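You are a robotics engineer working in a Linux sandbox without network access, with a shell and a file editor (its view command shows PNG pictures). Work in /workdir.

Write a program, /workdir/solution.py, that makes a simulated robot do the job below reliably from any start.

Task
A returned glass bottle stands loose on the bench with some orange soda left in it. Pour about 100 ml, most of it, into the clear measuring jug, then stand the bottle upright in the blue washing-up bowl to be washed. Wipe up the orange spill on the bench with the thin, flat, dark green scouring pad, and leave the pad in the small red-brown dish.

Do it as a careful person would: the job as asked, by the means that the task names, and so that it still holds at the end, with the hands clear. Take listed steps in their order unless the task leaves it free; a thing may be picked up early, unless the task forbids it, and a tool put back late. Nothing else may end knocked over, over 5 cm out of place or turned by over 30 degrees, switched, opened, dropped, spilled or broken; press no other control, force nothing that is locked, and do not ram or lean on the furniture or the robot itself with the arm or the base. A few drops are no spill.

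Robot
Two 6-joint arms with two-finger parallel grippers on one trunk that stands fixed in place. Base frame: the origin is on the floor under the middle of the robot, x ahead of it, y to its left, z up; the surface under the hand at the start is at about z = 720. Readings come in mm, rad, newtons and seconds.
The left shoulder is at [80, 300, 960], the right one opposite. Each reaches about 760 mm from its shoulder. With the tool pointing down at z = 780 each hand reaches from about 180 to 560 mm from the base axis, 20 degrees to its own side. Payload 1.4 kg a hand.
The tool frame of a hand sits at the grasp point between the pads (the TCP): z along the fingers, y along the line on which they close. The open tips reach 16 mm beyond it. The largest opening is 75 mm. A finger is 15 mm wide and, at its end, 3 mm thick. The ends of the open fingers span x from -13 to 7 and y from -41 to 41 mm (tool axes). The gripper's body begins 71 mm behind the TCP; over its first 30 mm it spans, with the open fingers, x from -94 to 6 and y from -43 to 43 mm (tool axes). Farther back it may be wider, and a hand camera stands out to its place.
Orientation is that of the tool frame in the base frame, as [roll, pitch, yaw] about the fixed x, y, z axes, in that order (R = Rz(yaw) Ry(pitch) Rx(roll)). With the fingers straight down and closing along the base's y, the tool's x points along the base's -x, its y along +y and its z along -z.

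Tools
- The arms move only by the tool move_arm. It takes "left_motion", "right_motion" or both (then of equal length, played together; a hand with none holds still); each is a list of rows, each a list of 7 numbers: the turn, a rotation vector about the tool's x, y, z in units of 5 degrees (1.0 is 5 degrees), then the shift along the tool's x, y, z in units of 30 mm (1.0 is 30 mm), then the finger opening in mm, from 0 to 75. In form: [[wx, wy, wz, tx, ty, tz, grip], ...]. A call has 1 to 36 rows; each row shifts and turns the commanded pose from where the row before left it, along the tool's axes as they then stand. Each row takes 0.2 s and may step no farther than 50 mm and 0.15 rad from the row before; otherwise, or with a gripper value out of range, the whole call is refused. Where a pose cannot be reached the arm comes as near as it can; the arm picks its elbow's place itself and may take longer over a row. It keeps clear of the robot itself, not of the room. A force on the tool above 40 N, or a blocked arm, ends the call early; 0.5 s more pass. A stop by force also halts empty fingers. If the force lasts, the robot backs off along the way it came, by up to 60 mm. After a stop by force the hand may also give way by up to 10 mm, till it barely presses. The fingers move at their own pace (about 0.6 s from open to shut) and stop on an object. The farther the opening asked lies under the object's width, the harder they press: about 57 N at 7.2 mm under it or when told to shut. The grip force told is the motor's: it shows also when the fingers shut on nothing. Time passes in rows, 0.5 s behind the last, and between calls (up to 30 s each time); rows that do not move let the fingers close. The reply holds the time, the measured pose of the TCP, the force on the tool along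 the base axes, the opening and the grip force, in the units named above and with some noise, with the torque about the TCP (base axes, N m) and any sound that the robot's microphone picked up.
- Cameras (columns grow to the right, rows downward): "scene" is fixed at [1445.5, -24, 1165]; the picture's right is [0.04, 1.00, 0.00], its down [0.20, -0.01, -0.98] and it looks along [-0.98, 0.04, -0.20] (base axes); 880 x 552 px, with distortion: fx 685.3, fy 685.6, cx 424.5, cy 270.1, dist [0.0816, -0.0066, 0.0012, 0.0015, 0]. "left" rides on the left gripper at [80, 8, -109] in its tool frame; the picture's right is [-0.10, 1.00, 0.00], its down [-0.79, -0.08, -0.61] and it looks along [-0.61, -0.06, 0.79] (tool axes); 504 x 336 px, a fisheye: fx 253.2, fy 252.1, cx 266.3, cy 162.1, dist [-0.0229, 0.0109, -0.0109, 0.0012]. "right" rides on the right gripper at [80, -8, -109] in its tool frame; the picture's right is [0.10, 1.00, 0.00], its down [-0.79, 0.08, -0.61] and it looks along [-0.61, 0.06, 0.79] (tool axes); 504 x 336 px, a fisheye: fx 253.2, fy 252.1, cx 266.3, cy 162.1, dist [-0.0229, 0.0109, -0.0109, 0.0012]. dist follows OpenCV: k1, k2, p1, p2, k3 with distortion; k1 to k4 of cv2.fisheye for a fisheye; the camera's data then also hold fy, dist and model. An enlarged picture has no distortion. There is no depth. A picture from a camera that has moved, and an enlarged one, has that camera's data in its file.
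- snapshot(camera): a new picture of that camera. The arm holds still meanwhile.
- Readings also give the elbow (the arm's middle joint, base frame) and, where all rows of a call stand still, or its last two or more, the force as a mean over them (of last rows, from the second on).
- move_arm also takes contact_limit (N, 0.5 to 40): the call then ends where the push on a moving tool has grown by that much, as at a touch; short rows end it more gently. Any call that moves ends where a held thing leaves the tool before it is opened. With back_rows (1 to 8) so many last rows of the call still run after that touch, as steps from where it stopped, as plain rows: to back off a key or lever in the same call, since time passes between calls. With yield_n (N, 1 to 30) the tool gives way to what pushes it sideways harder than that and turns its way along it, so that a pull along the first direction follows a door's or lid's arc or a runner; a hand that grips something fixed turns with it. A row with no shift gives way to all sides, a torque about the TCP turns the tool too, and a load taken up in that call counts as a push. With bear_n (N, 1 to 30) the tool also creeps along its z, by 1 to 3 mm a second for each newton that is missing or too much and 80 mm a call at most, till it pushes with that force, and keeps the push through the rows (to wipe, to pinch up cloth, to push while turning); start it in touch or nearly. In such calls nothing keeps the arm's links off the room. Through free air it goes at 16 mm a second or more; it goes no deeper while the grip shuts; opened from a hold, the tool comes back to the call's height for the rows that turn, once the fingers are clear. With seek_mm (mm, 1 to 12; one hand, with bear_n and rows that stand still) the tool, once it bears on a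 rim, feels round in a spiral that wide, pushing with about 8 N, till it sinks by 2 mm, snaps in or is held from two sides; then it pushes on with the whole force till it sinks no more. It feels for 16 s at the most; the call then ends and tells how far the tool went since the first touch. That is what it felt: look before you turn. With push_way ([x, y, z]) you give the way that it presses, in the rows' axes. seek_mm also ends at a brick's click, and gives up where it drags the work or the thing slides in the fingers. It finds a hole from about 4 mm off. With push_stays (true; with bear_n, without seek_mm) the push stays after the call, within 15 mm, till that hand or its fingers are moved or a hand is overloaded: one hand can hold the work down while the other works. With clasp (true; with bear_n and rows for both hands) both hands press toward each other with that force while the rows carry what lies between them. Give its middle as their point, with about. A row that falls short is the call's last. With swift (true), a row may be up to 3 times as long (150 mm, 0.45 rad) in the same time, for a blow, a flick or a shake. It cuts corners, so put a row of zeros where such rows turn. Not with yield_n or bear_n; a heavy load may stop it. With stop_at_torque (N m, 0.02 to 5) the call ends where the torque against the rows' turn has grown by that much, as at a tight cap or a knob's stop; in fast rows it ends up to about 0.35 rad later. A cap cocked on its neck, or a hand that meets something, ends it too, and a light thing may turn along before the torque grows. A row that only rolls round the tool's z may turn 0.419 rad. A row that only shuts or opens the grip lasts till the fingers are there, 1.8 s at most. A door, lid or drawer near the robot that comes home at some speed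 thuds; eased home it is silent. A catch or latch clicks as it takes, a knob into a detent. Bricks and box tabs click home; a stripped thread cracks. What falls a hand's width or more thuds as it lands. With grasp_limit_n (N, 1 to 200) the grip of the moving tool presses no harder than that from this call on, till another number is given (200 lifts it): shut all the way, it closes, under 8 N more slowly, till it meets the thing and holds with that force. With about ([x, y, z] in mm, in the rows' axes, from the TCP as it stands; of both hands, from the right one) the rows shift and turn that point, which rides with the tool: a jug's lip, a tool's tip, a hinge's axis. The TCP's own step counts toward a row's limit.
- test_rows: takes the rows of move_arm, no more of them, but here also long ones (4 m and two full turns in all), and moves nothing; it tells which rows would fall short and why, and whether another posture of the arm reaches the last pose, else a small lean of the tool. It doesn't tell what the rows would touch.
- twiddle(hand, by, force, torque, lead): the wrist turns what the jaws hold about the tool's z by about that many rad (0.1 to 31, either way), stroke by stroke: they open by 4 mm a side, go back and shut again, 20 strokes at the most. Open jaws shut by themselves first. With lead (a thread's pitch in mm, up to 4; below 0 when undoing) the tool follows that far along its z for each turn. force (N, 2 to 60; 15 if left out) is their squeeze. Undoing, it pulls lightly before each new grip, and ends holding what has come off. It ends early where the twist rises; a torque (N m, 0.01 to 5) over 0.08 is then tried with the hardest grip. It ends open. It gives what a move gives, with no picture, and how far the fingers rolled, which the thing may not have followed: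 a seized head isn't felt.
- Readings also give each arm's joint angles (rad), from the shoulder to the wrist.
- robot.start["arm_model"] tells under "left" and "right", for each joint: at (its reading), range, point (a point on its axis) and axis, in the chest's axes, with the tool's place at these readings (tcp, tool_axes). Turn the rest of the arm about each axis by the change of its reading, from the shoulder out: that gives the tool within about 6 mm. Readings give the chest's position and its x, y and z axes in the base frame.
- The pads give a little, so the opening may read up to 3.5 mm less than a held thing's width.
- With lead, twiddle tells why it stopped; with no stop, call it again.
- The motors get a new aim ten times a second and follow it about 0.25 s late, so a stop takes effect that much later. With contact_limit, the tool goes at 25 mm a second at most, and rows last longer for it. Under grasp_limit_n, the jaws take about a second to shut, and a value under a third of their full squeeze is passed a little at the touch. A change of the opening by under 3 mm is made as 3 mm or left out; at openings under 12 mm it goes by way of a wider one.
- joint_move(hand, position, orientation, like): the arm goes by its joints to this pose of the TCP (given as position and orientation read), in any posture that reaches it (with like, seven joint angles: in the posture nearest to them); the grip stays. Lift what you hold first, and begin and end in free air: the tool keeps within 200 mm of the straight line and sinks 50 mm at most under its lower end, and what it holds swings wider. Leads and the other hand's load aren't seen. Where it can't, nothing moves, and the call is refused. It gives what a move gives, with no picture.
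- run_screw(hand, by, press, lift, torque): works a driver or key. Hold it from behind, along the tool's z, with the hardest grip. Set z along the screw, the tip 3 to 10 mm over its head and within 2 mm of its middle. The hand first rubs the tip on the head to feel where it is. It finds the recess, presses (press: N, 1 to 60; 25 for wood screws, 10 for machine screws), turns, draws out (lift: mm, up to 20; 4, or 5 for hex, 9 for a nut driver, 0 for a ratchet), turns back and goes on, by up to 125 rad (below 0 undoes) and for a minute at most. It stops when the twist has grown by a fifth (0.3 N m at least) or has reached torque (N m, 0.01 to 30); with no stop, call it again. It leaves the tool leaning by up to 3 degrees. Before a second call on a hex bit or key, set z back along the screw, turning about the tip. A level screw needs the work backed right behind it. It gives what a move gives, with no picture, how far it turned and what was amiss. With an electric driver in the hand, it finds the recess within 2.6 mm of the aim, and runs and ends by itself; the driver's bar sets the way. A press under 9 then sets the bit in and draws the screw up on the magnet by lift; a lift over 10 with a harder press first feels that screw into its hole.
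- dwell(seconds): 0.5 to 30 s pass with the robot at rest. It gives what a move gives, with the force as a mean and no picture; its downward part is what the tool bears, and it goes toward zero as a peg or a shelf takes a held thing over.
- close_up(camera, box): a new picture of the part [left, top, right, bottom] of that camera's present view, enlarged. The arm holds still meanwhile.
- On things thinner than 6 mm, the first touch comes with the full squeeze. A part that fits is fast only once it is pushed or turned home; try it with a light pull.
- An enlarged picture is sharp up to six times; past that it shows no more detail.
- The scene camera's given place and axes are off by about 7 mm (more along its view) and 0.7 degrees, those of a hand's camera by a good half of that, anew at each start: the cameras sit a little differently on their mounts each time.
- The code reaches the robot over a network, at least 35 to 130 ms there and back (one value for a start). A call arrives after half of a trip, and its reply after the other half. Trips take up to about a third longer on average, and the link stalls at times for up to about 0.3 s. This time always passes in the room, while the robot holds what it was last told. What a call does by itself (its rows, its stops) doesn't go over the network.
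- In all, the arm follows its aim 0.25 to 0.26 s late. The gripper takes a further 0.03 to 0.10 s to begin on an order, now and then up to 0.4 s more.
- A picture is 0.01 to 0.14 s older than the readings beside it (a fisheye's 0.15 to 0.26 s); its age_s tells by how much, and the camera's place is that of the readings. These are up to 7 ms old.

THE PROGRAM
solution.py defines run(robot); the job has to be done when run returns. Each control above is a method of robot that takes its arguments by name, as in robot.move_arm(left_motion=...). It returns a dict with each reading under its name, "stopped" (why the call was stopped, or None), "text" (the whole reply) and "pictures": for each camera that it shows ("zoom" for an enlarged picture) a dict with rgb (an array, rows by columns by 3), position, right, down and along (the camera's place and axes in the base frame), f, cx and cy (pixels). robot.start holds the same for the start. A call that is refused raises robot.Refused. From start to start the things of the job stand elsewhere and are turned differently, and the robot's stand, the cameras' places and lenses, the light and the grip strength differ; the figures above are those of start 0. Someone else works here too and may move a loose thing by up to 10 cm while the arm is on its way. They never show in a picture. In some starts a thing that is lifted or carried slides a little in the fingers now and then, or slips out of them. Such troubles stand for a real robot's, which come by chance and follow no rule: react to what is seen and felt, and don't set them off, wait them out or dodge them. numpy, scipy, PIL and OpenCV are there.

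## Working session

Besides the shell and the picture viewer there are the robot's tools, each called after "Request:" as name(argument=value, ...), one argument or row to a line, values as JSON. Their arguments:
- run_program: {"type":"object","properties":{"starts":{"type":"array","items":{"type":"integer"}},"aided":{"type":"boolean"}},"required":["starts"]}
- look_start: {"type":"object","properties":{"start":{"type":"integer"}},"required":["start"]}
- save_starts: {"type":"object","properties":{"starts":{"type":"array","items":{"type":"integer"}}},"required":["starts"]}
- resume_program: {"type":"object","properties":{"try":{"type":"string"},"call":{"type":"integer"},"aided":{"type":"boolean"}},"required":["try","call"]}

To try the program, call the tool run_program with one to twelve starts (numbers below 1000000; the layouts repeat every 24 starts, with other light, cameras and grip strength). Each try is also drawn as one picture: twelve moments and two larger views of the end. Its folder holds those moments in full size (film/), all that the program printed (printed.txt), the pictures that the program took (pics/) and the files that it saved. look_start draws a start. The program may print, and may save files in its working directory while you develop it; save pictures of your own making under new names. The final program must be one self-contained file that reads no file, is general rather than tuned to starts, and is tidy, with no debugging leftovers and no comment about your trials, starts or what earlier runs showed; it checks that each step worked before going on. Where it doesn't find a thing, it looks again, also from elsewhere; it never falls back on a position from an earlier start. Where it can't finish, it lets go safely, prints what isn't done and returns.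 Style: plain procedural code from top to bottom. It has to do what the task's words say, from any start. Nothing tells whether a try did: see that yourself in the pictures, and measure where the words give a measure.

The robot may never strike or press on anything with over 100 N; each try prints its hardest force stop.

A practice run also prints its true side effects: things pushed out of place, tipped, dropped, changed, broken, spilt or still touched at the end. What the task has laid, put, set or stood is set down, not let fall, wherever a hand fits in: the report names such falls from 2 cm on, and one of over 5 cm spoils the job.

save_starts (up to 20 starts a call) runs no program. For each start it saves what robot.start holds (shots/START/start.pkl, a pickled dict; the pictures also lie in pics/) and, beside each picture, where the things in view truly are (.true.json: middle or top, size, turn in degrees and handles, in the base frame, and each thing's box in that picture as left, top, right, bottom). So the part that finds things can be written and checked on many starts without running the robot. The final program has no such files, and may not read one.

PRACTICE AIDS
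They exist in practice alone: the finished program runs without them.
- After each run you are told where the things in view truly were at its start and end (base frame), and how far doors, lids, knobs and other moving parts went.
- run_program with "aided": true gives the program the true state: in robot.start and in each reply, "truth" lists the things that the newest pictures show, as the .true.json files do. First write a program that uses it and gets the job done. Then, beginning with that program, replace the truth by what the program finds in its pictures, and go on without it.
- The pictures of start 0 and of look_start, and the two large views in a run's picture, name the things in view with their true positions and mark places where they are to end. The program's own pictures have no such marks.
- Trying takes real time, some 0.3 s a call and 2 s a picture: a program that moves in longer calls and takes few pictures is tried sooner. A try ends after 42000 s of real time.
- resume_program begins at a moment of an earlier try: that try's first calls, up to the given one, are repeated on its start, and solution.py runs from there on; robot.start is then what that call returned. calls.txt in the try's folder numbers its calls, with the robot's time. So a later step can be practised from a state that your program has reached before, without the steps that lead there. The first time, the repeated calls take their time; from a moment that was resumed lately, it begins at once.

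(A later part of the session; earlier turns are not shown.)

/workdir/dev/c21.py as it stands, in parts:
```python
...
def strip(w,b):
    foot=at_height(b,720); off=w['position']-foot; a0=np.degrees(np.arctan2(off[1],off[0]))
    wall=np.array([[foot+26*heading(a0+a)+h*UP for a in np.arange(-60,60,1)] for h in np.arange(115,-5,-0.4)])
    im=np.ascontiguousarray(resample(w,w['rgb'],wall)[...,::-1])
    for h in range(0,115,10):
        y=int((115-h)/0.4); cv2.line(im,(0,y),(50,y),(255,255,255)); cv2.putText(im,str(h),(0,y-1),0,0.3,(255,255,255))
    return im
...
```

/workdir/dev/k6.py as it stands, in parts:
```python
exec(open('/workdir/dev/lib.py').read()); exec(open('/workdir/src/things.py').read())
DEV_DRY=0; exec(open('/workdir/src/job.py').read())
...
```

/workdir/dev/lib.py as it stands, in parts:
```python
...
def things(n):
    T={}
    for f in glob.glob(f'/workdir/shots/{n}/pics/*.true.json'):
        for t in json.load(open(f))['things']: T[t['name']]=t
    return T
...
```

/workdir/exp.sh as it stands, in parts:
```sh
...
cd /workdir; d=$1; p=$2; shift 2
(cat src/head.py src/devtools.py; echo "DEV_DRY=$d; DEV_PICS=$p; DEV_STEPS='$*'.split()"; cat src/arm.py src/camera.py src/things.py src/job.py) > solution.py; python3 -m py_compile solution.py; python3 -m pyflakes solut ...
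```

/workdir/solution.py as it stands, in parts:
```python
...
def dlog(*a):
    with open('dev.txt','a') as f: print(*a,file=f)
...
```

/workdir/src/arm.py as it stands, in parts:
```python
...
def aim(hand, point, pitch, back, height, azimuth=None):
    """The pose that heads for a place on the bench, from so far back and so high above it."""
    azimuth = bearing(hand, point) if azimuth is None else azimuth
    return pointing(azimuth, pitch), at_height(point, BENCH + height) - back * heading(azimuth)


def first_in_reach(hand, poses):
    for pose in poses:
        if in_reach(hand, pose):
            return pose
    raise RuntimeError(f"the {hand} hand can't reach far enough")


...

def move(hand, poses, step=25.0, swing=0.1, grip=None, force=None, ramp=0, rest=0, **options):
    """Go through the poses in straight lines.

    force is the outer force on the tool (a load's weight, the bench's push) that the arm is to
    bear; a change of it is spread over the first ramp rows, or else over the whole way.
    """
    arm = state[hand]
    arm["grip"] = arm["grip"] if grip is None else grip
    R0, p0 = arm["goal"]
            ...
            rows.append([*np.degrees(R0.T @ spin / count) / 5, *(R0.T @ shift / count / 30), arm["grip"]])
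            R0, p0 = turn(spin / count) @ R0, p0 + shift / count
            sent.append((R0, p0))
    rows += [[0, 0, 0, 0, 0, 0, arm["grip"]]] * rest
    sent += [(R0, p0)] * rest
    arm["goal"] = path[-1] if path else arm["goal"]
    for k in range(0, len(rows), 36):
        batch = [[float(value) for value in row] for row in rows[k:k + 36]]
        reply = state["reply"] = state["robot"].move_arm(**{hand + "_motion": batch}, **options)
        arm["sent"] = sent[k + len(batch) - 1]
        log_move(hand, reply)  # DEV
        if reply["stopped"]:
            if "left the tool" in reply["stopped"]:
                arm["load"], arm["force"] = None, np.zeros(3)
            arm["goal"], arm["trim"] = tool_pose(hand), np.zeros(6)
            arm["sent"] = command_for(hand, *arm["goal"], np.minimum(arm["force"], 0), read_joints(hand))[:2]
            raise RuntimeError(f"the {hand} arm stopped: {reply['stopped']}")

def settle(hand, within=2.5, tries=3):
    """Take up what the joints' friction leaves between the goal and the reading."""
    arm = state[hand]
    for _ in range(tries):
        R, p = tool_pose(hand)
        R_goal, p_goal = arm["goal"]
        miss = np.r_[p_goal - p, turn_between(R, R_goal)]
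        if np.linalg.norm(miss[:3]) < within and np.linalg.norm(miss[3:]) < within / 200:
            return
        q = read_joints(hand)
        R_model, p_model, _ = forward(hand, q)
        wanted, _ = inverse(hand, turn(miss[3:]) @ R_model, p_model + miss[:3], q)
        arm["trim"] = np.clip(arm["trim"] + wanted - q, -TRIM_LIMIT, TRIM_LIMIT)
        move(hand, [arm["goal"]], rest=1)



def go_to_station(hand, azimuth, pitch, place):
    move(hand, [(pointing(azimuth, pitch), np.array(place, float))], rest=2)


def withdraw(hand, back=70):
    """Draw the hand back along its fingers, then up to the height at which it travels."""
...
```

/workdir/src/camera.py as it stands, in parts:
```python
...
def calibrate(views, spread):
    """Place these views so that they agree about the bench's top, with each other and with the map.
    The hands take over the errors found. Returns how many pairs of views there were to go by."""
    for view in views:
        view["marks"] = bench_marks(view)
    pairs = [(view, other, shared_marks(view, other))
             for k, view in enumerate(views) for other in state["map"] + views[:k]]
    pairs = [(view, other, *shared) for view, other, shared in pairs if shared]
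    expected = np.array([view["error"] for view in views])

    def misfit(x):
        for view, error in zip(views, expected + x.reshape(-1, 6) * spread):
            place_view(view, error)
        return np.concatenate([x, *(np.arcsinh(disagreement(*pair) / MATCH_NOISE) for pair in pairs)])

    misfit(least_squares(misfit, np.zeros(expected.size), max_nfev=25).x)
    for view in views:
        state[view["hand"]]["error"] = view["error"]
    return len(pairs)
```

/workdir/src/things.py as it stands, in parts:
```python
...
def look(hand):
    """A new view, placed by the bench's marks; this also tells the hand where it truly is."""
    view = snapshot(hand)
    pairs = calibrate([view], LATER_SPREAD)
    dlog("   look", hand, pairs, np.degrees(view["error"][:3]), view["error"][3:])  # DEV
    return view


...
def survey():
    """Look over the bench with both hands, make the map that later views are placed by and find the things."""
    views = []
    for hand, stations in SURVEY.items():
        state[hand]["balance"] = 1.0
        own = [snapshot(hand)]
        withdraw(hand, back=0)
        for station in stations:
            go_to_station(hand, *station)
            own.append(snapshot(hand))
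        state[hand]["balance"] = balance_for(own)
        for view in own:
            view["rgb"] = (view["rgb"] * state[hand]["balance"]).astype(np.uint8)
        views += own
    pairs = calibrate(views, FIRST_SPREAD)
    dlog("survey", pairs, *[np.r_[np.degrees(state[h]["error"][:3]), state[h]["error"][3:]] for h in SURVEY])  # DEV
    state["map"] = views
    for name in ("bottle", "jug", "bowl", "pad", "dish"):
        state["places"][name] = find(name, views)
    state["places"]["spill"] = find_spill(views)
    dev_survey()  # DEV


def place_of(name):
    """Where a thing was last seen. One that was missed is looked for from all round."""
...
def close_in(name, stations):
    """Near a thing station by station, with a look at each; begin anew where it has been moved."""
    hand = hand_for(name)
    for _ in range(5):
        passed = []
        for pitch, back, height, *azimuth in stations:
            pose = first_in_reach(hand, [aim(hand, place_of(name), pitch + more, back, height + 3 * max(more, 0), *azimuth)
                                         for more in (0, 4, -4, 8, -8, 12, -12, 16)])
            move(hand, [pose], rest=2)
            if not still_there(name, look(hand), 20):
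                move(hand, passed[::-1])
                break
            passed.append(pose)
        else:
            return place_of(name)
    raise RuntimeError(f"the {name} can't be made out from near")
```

View /workdir/dev/m.png

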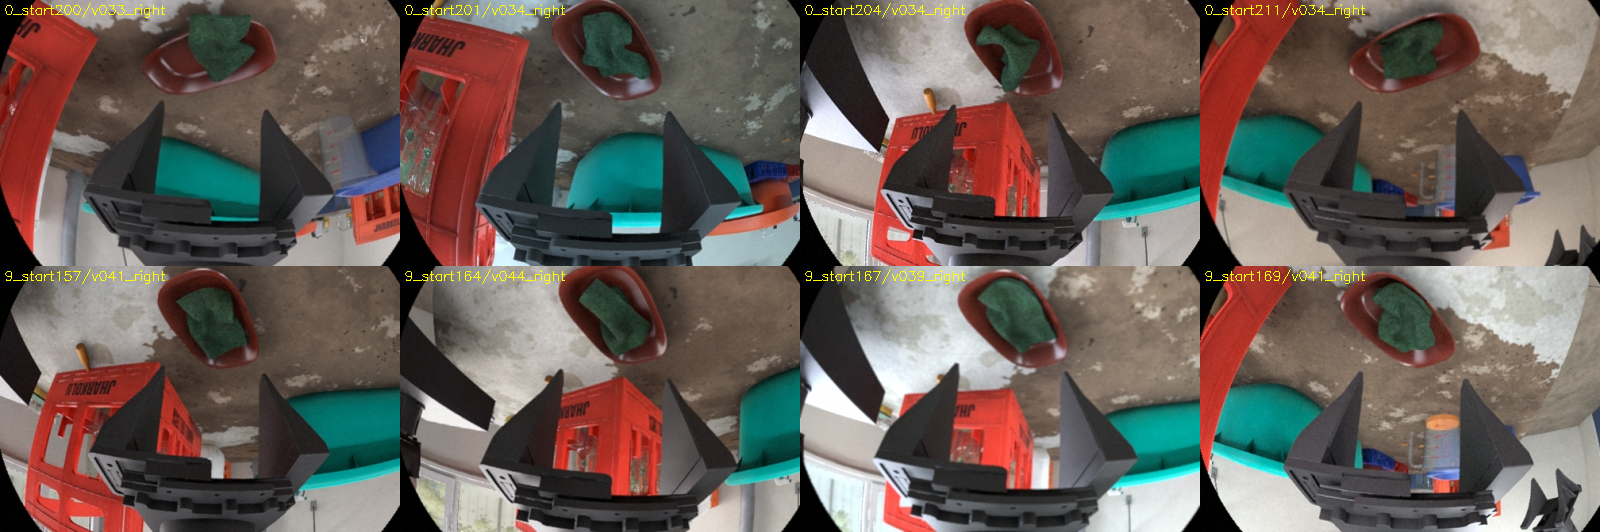

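```bash
cd /workdir && python3 - <<'E'
def edit(p,*pairs):
    s=open(p).read()
    for a,b in pairs:
        assert s.count(a)==1,(p,a)
        s=s.replace(a,b)
    open(p,'w').write(s)
edit('src/things.py',
 ('''    pairs = calibrate([view], LATER_SPREAD)
    dlog("   look", hand, pairs,''','''    calibrate([view], LATER_SPREAD)
    dlog("   look", hand, state["pairs"],'''),
 ('''    pairs = calibrate(views, FIRST_SPREAD)
    dlog("survey", pairs,''','''    calibrate(views, FIRST_SPREAD)
    dlog("survey", state["pairs"],'''),
 ('''            pose = first_in_reach(hand, [aim(hand, place_of(name), pitch + more, back, height + 3 * max(more, 0), *azimuth)
                                         for more in (0, 4, -4, 8, -8, 12, -12, 16)])
''','''            place = place_of(name)
            pose = first_in_reach(hand, [aim(hand, place, pitch + more, back, height + 3 * max(more, 0), *azimuth)
                                         for more in (0, 4, -4, 8, -8, 12, -12, 16)])
'''))
edit('src/camera.py',
 ('''    The hands take over the errors found. Returns how many pairs of views there were to go by."""''','''    The hands take over the errors found."""'''),
 ('''    return len(pairs)
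''','''    state["pairs"] = len(pairs)  # DEV
'''))
edit('src/arm.py',
 (', rest=0, **options):',', rest=0):'),
 ('move_arm(**{hand + "_motion": batch}, **options)','move_arm(**{hand + "_motion": batch})'),
 ('def settle(hand, within=2.5, tries=3):','def settle(hand, within=2.5):'),
 ('for _ in range(tries):','for _ in range(3):'),
 ('rest=1)\n\n\n\ndef go_to','rest=1)\n\n\ndef go_to'))
open('src/head.py','w').write('''"""Pour soda into the jug, stand the bottle in the bowl, wipe up the spill and leave the pad in the dish.

The left hand works the bottle while the right camera reads the jug's level; the right hand works the pad
while the left camera checks the bench. Every picture is placed by the marks in the bench's top, which also
tells how far the soft arms are from where they are read. Lengths are in mm, forces in N.
"""
import functools

import cv2
import numpy as np
from scipy.optimize import least_squares
from scipy.spatial.distance import cdist
from scipy.spatial.transform import Rotation

UP = np.array([0.0, 0.0, 1.0])
BENCH = 720.0
WANTED_ML = 100.0

# The arms: the joints that move, their stiffness (N m / rad) and the most that friction is made up for (rad).
JOINTS = [0, 1, 3, 4, 5, 6]
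STIFFNESS = np.array([80, 80, 80, 10, 10, 10.0])
TRIM_LIMIT = np.array([0.02, 0.05, 0.05, 0.07, 0.04, 0.04])
ELBOW_STRAIGHT, ELBOW_BENT = 0.3, 0.55
TRAVEL_HEIGHT = {"left": 990.0, "right": 880.0}
OPEN = 75.0

# In the tool's axes: a point on the last joint's axis, and the corners of a finger and of the pinched pad.
WRIST_AXIS = np.array([-43.0, 0, 0])
FINGER = np.array([[-13, -3, 17], [8, -3, 17], [8, 6, 17], [12, -3, -60], [12, 27, -60], [-40, -3, -60],
                   [-40, 36, -60]])
PAD_BUNCH = np.array([(x, y, z) for x in (-30, 50) for y in (-35, 35) for z in (0, 35)])

# How far a view may be off (a turn in rad and a shift), and how well two views agree about a mark (rad).
FIRST_SPREAD = np.array([0.08, 0.08, 0.08, 10, 10, 10])
LATER_SPREAD = np.array([0.02, 0.02, 0.02, 6, 6, 6])
MATCH_NOISE = 0.004

# The bench's colour as red, green and blue; the others as ranges of hue and saturation.
BENCH_COLOUR = np.array([1.0, 0.827, 0.694])
SODA_ON_BENCH = ((9, 19), (105, 185))
SODA_IN_JUG = ((5, 22), (110, 255))
SEAL_COLOUR = ((2, 22), (90, 255))
CELL = 2.0

JUG_RADIUS, JUG_FLOOR = 50.0, 5.0
BOWL_RIM, BOWL_FLOOR = 150.0, 4.0
BOTTLE_HEIGHT, SEAL_HEIGHT, BOTTLE_WEIGHT = 228.0, 207.0, 4.4
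BOTTLE_SHAPE = np.array([(36 * np.cos(a), 36 * np.sin(a), z) for a in np.arange(0, 6.2, 0.4) for z in (-8, 200)])

# levels: the outline as (length, width, corner radius, height) from the foot up.
# colour, foreign: ranges of hue and saturation that speak for the thing, and against it.
# reach: the circle (x, y, radius) in which the arms can work with it.
# shown, rating: how much of the outline has to be in view, and how well it has to fit.
THINGS = {
    "bottle": dict(levels=[(58, 58, 29, 40), (58, 58, 29, 64)],
                   colour=((19, 34), (130, 255)), gaps=8,
                   reach=(450, 100, 330), shown=0.7, rating=0.1),
    "jug": dict(levels=[(94, 94, 47, 0), (122, 122, 61, 145)],
                colour=((-30, 150), (0, 50)), foreign=((4, 24), (51, 130)),
                reach=(650, 0, 230), shown=0.3, rating=0.6),
    "bowl": dict(levels=[(275, 228, 45, 0), (333, 292, 72, 138), (360, 320, 85, 138), (354, 314, 82, 150)],
                 colour=((103, 132), (45, 255)), foreign=((-30, 100), (55, 255)),
                 reach=(700, 250, 300), shown=0.5, rating=0.6),
    "pad": dict(levels=[(123, 88, 2, 0), (123, 88, 2, 5)],
                colour=((45, 84), (40, 170)), otherwise="crumpled pad",
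                reach=(500, -150, 380), shown=0.7, rating=0.6),
    "crumpled pad": dict(levels=[(95, 62, 22, 0), (85, 52, 22, 15)],
                         colour=((45, 80), (40, 170)),
                         reach=(500, -150, 300), shown=0.8, rating=0.35),
    "dish": dict(levels=[(120, 62, 28, 0), (167, 94, 40, 30)],
                 colour=((-12, 7), (65, 207)), foreign=((-30, 35), (0, 255)),
                 reach=(420, -250, 280), shown=0.55, rating=0.55),
}

# Where the hands look over the bench from, at first and for what they have missed: (azimuth, pitch, position).
SURVEY = {
    "left": [(-35, 80, (380, 280, 1000)), (-25, 62, (400, 200, 1020)), (-5, 52, (470, 260, 1030))],
    "right": [(-20, 88, (420, -190, 960)), (30, 63, (490, -200, 950)), (30, 80, (430, -200, 970))],
}
MORE_STATIONS = {
    "left": [(-40, 88, (300, 220, 1000)), (-85, 58, (450, 90, 1000)), (10, 75, (400, 320, 1010))],
    "right": [(-50, 70, (470, -150, 990)), (50, 88, (340, -200, 980)), (50, 48, (500, -130, 1000))],
}

# Where the right hand watches the jug from: (pitch, distance back, height above the bench, azimuth).
JUG_LOOKOUT = (50, 190, 180, 45)
JUG_CLOSE = (42, 170, 52, 45)

# The bottle's mouth as seen from the jug's foot when pouring begins, and how many degrees farther it may tip.
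MOUTH_OVER_JUG = np.array([4.0, 8.0, 236.0])
MOST_ROLL = 36

# What the program knows: the last reply, each hand's commands and load, the bench's map and the things' places.
state = {}
''')
open('final.py','w').write('''import re,ast
parts=[open(f'/workdir/src/{n}.py').read() for n in('head','arm','camera','things','job')]
parts=['\\n'.join(l for l in p.split('\\n') if not l.endswith('# DEV')).strip('\\n') for p in parts]
s='\\n\\n\\n'.join(parts)+'\\n'
s=re.sub(r'\\n{4,}','\\n\\n\\n',s)
assert not re.search(r'dlog|dev_|DEV|truth|pickle|log_|keep\\(|open\\(',s)
open('/workdir/solution.py','w').write(s)
t=ast.parse(s); used={n.id for n in ast.walk(t) if isinstance(n,ast.Name) and isinstance(n.ctx,ast.Load)}
for n in ast.walk(t):
    if isinstance(n,ast.FunctionDef):
        if n.name not in used and n.name!='run': print('unused def',n.name)
        loc={m.id for m in ast.walk(n) if isinstance(m,ast.Name) and isinstance(m.ctx,ast.Load)}
        for m in ast.walk(n):
            if isinstance(m,ast.Name) and isinstance(m.ctx,ast.Store) and m.id not in loc and m.id!='_': print('unused',n.name,m.id)
            if isinstance(m,ast.arg) and m.arg not in loc: print('unused arg',n.name,m.arg)
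    elif isinstance(n,ast.Name) and isinstance(n.ctx,ast.Store) and n.id not in used and n.id!='_': print('unused',n.id)
for k,l in enumerate(s.split('\\n')):
    if len(l)>120: print('long',k+1,len(l),l)
print(s.count('\\n'),'lines')
''')
E
python3 final.py && python3 -c "import solution" && sed -n '/the bottle$/,$p' solution.py
```

```text
unused blobs count
unused recover R
1078 lines
# --------------------------------------------------------------- the bottle

def take_bottle(stations, pitch, height, widths, weight):
    """Grip the standing bottle at this height and lift it a little."""
    bottle = close_in("bottle", stations)
    settle("left")
    R, p = first_in_reach("left", [aim("left", bottle, pitch + more, 0, height) for more in (0, 3, -5)])
    move("left", [(R, p)], step=12)
    settle("left")
    move("left", [], grip=0, rest=4)
    require(widths[0] < opening("left") < widths[1], "the fingers missed the bottle")
    R_held, p_held = tool_pose("left")
    state["left"]["load"] = (placed(BOTTLE_SHAPE, at_height(p_held, 0)) - p_held) @ R_held
    state["hold"] = dict(pitch=np.degrees(np.arcsin(-R[2, 2])), height=p_held[2] - BENCH, home=p_held)
    move("left", [(R, p + 60 * UP)], step=12, force=-weight * UP, ramp=5)
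    if opening("left") < widths[0]:
        state["left"]["load"] = None
        raise RuntimeError("the bottle slipped out")


def bottle_at(place, height, back=0, lean=0):
    """The hand's pose that holds the bottle upright with its foot so high above a place on the bench."""
    return aim("left", place, state["hold"]["pitch"] + lean, back, state["hold"]["height"] + height)


def stand_bottle(place, floor):
    """Lower the bottle till the floor bears it, let go and draw the hand back."""
    move("left", [bottle_at(place, floor + 25)], step=15)
    settle("left")
    R, p = bottle_at(place, floor)
    move("left", [(R, p - 3 * UP)], step=6)
    move("left", [], force=0.5 * UP, ramp=5, rest=2)
    reached = tool_pose("left")[1]
    require(-20 < reached[2] - p[2] < 40 and apart(reached, p) < 30, "the bottle doesn't stand on the floor")
    move("left", [], grip=OPEN, force=np.zeros(3), ramp=1, rest=3)
    state["left"]["load"], state["places"]["bottle"] = None, at_height(reached, 0)
    move("left", [(R, p - 75 * R[:, 2])], step=12)
    state["left"]["trim"] = np.zeros(6)


def way_to_pour(jug):
    """Poses that tip the bottle to the right till its mouth is over the jug and no soda runs yet."""
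    upright = pointing(0, state["hold"]["pitch"])
    tipped = turn(heading(0) * np.radians(80))
    p = at_height(jug, BENCH) + MOUTH_OVER_JUG - (BOTTLE_HEIGHT - state["hold"]["height"]) * tipped @ UP
    outward = heading(bearing("left", p))
    if not in_reach("left", (tipped @ upright, p + 35 * outward)):
        p = p - 15 * outward
    return [(turn(heading(0) * np.radians(tilt)) @ upright, p - back * heading(0) + rise * UP)
            for tilt, back, rise in ((30, 110, 80), (65, 50, 50), (76, 0, 17), (80, 0, 0))]


def rolled(pose, degrees):
    """The left hand's pose after its last joint alone has turned by so much."""
    R, p = pose
    R_read = R @ turn(-state["left"]["error"][:3])
    pivot, T = p + R_read @ WRIST_AXIS, turn(R_read[:, 2] * np.radians(degrees))
    return T @ R, pivot + T @ (p - pivot)


def read_jug(view):
    """Millilitres in the jug, from an enlarged picture of the part of this view that shows its foot."""
    jug = place_of("jug")
    return soda_in_jug(enlarged(view, at_height(jug, BENCH + 15)), jug)


def pour_by_level(start, view):
    """Tip the bottle degree by degree till the jug holds about half of the amount. Then top it up in small
    doses, each judged when the soda has come to rest. Returns what the jug holds."""
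    roll, levels = 0, [read_jug(view)] * 3
    while np.median(levels[-3:]) < 0.48 * WANTED_ML and roll < MOST_ROLL:
        roll += 1
        move("left", [rolled(start, roll)], rest=1)
        levels.append(read_jug(view))
    roll, levels = roll - 2, [0.0]
    while True:
        move("left", [rolled(start, roll - 11)], rest=10)
        levels.append(read_jug(view))
        missing, gained = WANTED_ML - levels[-1], levels[-1] - levels[-2]
        if missing < 6 or len(levels) > 20:
            return levels[-1]
        roll = min(roll + missing / 15 + (1 if gained < 1 else 0), MOST_ROLL)
        move("left", [rolled(start, roll)], swing=0.05, rest=10)


def pour_soda():
    place_of("jug")
    go_to_station("right", *SURVEY["right"][-1])
    take_bottle([(56, 140, 285), (38, 80, 135)], pitch=22, height=92, widths=(50, 63), weight=BOTTLE_WEIGHT + 1)
    home = state["hold"]["home"]
    lifted = [bottle_at(home, 100), bottle_at(home, 190, lean=8)]
    move("left", lifted, step=15)
    for _ in range(4):
        way = way_to_pour(close_in("jug", [JUG_LOOKOUT]))
        move("left", way, step=15, swing=0.06)
        settle("left")
        if still_there("jug", look("right"), 15):
            move("right", [aim("right", place_of("jug"), *JUG_CLOSE)], step=18)
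            settle("right")
            view = look("right")
            if still_there("jug", view, 15):
                break
        move("left", way[2::-1], step=15, swing=0.06)
        withdraw("right", back=20)
    else:
        raise RuntimeError("the jug doesn't stay in its place")
    poured = pour_by_level(way[-1], view)
    move("left", way[2::-1], step=15, swing=0.06, force=-BOTTLE_WEIGHT * UP, ramp=3)
    withdraw("right", back=20)
    go_to_station("right", *SURVEY["right"][-1])
    move("left", lifted[::-1], step=15, swing=0.06)
    stand_bottle(home, 0)
    withdraw("left", back=0)
    require(abs(poured - WANTED_ML) < 20, f"the jug holds {poured:.0f} ml")
    print(f"The jug holds {poured:.0f} ml.")


def spot_in_bowl():
    """A place on the bowl's floor that is near enough for the left arm and clear of the wall."""
    bowl = place_of("bowl")
    return at_height(bowl, 0) - 90 * heading(bearing("left", bowl))


def put_bottle_in_bowl():
    place_of("bowl")
    go_to_station("right", *SURVEY["right"][-1])
    take_bottle([(56, 140, 285), (50, 130, 215)], pitch=31, height=188, widths=(28, 46), weight=BOTTLE_WEIGHT)
    home, clear = state["hold"]["home"], BOWL_RIM + 35
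    move("left", [first_in_reach("left", [bottle_at(home, clear, back) for back in (0, 30, 60, 90)])], step=15)
    for _ in range(4):
        move("left", [bottle_at(spot_in_bowl(), clear, back=160)], step=12, swing=0.04)
        settle("left", within=6)
        go_to_station("right", *MORE_STATIONS["right"][-1])
        if not still_there("bowl", look("right"), 25):
            continue
        move("left", [bottle_at(spot_in_bowl(), clear, back=55, lean=-3)], step=12, rest=1)
        if still_there("bowl", look("right"), 15):
            break
    else:
        raise RuntimeError("the bowl doesn't stay in its place")
    move("left", [bottle_at(spot_in_bowl(), 80, back=15)], step=12)
    stand_bottle(spot_in_bowl(), BOWL_FLOOR)
    withdraw("left", back=50)


def check_bottle_upright():
    """The orange seal in the bottle's neck has to show straight over the place where it was set down."""
    seal = at_height(place_of("bottle"), BENCH + BOWL_FLOOR + SEAL_HEIGHT)
    for back, height in ((200, 320), (240, 300), (170, 340)):
        move("left", [aim("left", seal, 55, back, height)], rest=2)
        orange = coloured(facing(enlarged(look("left"), seal), seal, 60), *SEAL_COLOUR)
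        if orange.mean() > 0.012:
            return
    raise RuntimeError("the bottle doesn't stand upright in the bowl")


# ------------------------------------------------------------------ the pad

def check_pad_held():
    if opening("right") < 1.5:
        state["right"]["load"] = None
        raise RuntimeError("the fingers don't hold the pad")


def take_pad():
    """Press the open fingers on the pad and pinch it up."""
    if state["right"]["load"] is not None:
        return
    pad = close_in("pad", [(56, 70, 130), (48, 35, 60)])
    move("right", [aim("right", pad, 48, 12, 35)])
    settle("right")
    move("right", [aim("right", pad, 48, 10, 20)], step=6, rest=2)
    move("right", [], force=6 * UP, ramp=4, rest=2)
    move("right", [], grip=0, rest=3)
    state["right"]["load"], state["hold"] = PAD_BUNCH, dict(home=pad, turn=pad[2] - bearing("right", pad))
    move("right", [aim("right", pad, 48, 30, 70)], step=10, force=np.zeros(3), ramp=3, rest=1)
    check_pad_held()


def watch(place):
    """Bring the left hand to where it overlooks the bench from this place on to the right."""
    spot = at_height(place, 0) + [-20, 190, 0]
    move("left", [aim("left", spot, 58, 0, 210, azimuth=-80)], rest=2)
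    return look("left")


def wipe_over(wet):
    """Press the pad on the middle of these wet points and rub round their outline in widening loops."""
    middle, dish = wet.mean(0), place_of("dish")
    azimuth = bearing("right", middle)
    directions = np.array([heading(angle) for angle in range(0, 360, 30)])
    extent = np.maximum(((wet - middle) @ directions.T).max(0), 20)
    rim = placed(shape_of("dish")[-1], dish)[:, :2]
    path = []
    for share in (0.5, 0.9, 0.9, 0.5):
        for direction, reach in zip(directions, extent):
            while reach > 5 and cdist([(middle + share * reach * direction)[:2]], rim).min() < 35:
                reach -= 4
            path.append(aim("right", middle + share * reach * direction, 53, 0, 20, azimuth))
    move("right", [aim("right", middle, 53, 0, 60)], step=18)
    settle("right")
    move("right", [aim("right", middle, 53, 0, 20)], step=6)
    move("right", [], force=4 * UP, ramp=3, rest=4)
    move("right", [*path, aim("right", middle, 53, 0, 20)], step=12)
    move("right", [aim("right", middle, 53, 0, 85)], step=10, force=np.zeros(3), ramp=2)
    check_pad_held()


def wipe_spill():
    spill = place_of("spill")
    view = watch(spill.mean(0))
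    wet, _ = soda_left(view, spill)
    place_of("dish")
    take_pad()
    wet = np.vstack([wet, spill])
    for _ in range(4):
        wipe_over(wet)
        move("right", [aim("right", spill.mean(0) - [0, 110, 0], 53, 0, 85)], step=18, rest=1)
        wet, shown = soda_left(look("left"), spill)
        if len(wet) * CELL ** 2 < 60 and shown > 0.6:
            return
        wet = wet if len(wet) else spill
    raise RuntimeError("some soda is left on the bench")


def azimuth_for_dish(dish):
    """The heading that lays the pad best along the dish. The wrist never swings out to the right,
    where the crate stands."""
    wanted = dish[2] - state["hold"]["turn"]
    headings = sorted(bearing("right", dish) - np.arange(0, 106, 5), key=lambda a: abs(np.sin(np.radians(a - wanted))))
    for azimuth in headings:
        if all(in_reach("right", aim("right", dish, 65, 0, height, azimuth)) for height in (25, 150)):
            return azimuth
    raise RuntimeError("the right hand can't reach the dish")


def pad_in_dish(view, dish):
    """Whether the dish's outline shows dish and pad, and little of the pad lies outside it."""
    near = facing(view, at_height(dish, BENCH + 15), 300)
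    green, red = (coloured(near, *THINGS[name]["colour"]) for name in ("pad", "dish"))
    inside = outline(near, "dish", dish)
    return ((green | red)[inside].mean() > 0.6 and green[inside].mean() > 0.12
            and green[grown(inside, 6)].sum() > 0.75 * green[grown(inside, 40)].sum())


def put_pad_in_dish():
    take_pad()
    for _ in range(4):
        dish = place_of("dish")
        R, p = aim("right", dish, 65, 25, 130, azimuth_for_dish(dish))
        aside = R[:, 1] * np.sign(R[:, 1] @ heading(105))
        move("right", [(R, p + 110 * aside)], step=18, rest=2)
        if still_there("dish", look("right"), 25):
            break
    else:
        raise RuntimeError("the dish doesn't stay in its place")
    check_pad_held()
    dish = place_of("dish")
    azimuth = azimuth_for_dish(dish)
    move("right", [aim("right", dish, 65, 0, height, azimuth) for height in (100, 70)], step=18)
    settle("right")
    move("right", [aim("right", dish, 65, 0, 25, azimuth)], step=6)
    move("right", [], force=1.5 * UP, ramp=2, rest=2)
    move("right", [], grip=45, rest=3)
    state["right"]["load"], state["places"]["pad"] = None, dish
    move("right", [aim("right", dish, 65, 0, 70, azimuth)], step=8, force=np.zeros(3), ramp=2)
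    move("right", [aim("right", dish, 65, 50, 150, azimuth)], grip=OPEN, rest=2)
    if not pad_in_dish(look("right"), dish):
        state["places"]["dish"] = None
        raise RuntimeError("the pad doesn't lie in the dish")
    go_to_station("right", *SURVEY["right"][-1])


# ------------------------------------------------------------------ the job

def recover():
    """After a trouble: stand a held bottle back on the bench, open the empty hands and take both clear."""
    if state["left"]["load"] is not None:
        home, (R, p) = state["hold"]["home"], state["left"]["goal"]
        R_home, p_home = bottle_at(home, BOWL_RIM + 45)
        move("left", [(R_home, at_height(p, p_home[2])), (R_home, p_home)], step=12, swing=0.05)
        stand_bottle(home, 0)
    for hand in ("left", "right"):
        arm = state[hand]
        move(hand, [], grip=OPEN if arm["load"] is None else None, force=np.zeros(3), ramp=1, rest=3)
        withdraw(hand)
        arm["sent"], arm["goal"], arm["trim"] = read_pose(hand), tool_pose(hand), np.zeros(6)


def lay_pad_down():
    if state["right"]["load"] is not None:
        move("right", [aim("right", state["hold"]["home"], 48, 10, height) for height in (90, 22)], step=12)
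        move("right", [], grip=OPEN, rest=3)
        state["right"]["load"] = None
        withdraw("right")


def went_well(step):
    try:
        step()
    except (RuntimeError, state["robot"].Refused) as trouble:
        print(f"Trouble in {step.__name__}: {trouble}.")
        return False
    return True


def persist(step):
    """Try a step till it has gone well, getting clear after each trouble."""
    for _ in range(7):
        if went_well(step):
            return True
        if not (went_well(recover) or went_well(recover)):
            break
    return False


def run(robot):
    set_up(robot)
    undone = {survey: "look over the bench",
              pour_soda: "pour about 100 ml into the jug",
              put_bottle_in_bowl: "put the bottle in the bowl",
              check_bottle_upright: "have the bottle stand upright there",
              wipe_spill: "wipe up the spill",
              put_pad_in_dish: "leave the pad in the dish"}
    for step in list(undone):
        if not persist(step):
            break
        del undone[step]
    if state["right"]["load"] is not None and went_well(put_pad_in_dish):
        del undone[put_pad_in_dish]
    went_well(lay_pad_down)
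    print("Not done: " + "; ".join(undone.values()) + "." if undone else "The job is done.")
```

```bash
cd /workdir && cat final.py && wc -l src/*.py && grep -n "count" src/camera.py && grep -n "def recover" -A40 src/job.py
```

```text
import re,ast
parts=[open(f'/workdir/src/{n}.py').read() for n in('head','arm','camera','things','job')]
parts=['\n'.join(l for l in p.split('\n') if not l.endswith('# DEV')).strip('\n') for p in parts]
s='\n\n\n'.join(parts)+'\n'
s=re.sub(r'\n{4,}','\n\n\n',s)
assert not re.search(r'dlog|dev_|DEV|truth|pickle|log_|keep\(|open\(',s)
open('/workdir/solution.py','w').write(s)
t=ast.parse(s); used={n.id for n in ast.walk(t) if isinstance(n,ast.Name) and isinstance(n.ctx,ast.Load)}
for n in ast.walk(t):
    if isinstance(n,ast.FunctionDef):
        if n.name not in used and n.name!='run': print('unused def',n.name)
        loc={m.id for m in ast.walk(n) if isinstance(m,ast.Name) and isinstance(m.ctx,ast.Load)}
        for m in ast.walk(n):
            if isinstance(m,ast.Name) and isinstance(m.ctx,ast.Store) and m.id not in loc and m.id!='_': print('unused',n.name,m.id)
            if isinstance(m,ast.arg) and m.arg not in loc: print('unused arg',n.name,m.arg)
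    elif isinstance(n,ast.Name) and isinstance(n.ctx,ast.Store) and n.id not in used and n.id!='_': print('unused',n.id)
for k,l in enumerate(s.split('\n')):
    if len(l)>120: print('long',k+1,len(l),l)
print(s.count('\n'),'lines')
  213 src/arm.py
  174 src/arm_old.py
  207 src/camera.py
   44 src/camera_old.py
   63 src/devtools.py
   94 src/head.py
   13 src/head_old.py
  355 src/job.py
  234 src/things.py
 1397 total
72:    count, labels, stats, _ = cv2.connectedComponentsWithStats(mask.astype(np.uint8))
296:def recover():
297-    """After a trouble: stand a held bottle back on the bench, open the empty hands and take both clear."""
298-    if state["left"]["load"] is not None:
299-        home, (R, p) = state["hold"]["home"], state["left"]["goal"]
300-        R_home, p_home = bottle_at(home, BOWL_RIM + 45)
301-        move("left", [(R_home, at_height(p, p_home[2])), (R_home, p_home)], step=12, swing=0.05)
302-        stand_bottle(home, 0)
303-    for hand in ("left", "right"):
304-        arm = state[hand]
305-        move(hand, [], grip=OPEN if arm["load"] is None else None, force=np.zeros(3), ramp=1, rest=3)
306-        withdraw(hand)
307-        arm["sent"], arm["goal"], arm["trim"] = read_pose(hand), tool_pose(hand), np.zeros(6)
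308-
309-
310-def lay_pad_down():
311-    if state["right"]["load"] is not None:
312-        move("right", [aim("right", state["hold"]["home"], 48, 10, height) for height in (90, 22)], step=12)
313-        move("right", [], grip=OPEN, rest=3)
314-        state["right"]["load"] = None
315-        withdraw("right")
316-
317-
318-def went_well(step):
319-    try:
320-        step()
321-    except (RuntimeError, state["robot"].Refused) as trouble:
322-        print(f"Trouble in {step.__name__}: {trouble}.")
323-        dlog("TROUBLE", step.__name__, trouble)  # DEV
324-        return False
325-    return True
326-
327-
328-def persist(step):
329-    """Try a step till it has gone well, getting clear after each trouble."""
330-    for _ in range(7):
331-        dlog("=====", step.__name__, state["reply"]["time"])  # DEV
332-        if went_well(step):
333-            return True
334-        if not (went_well(recover) or went_well(recover)):
335-            break
336-    return False
```

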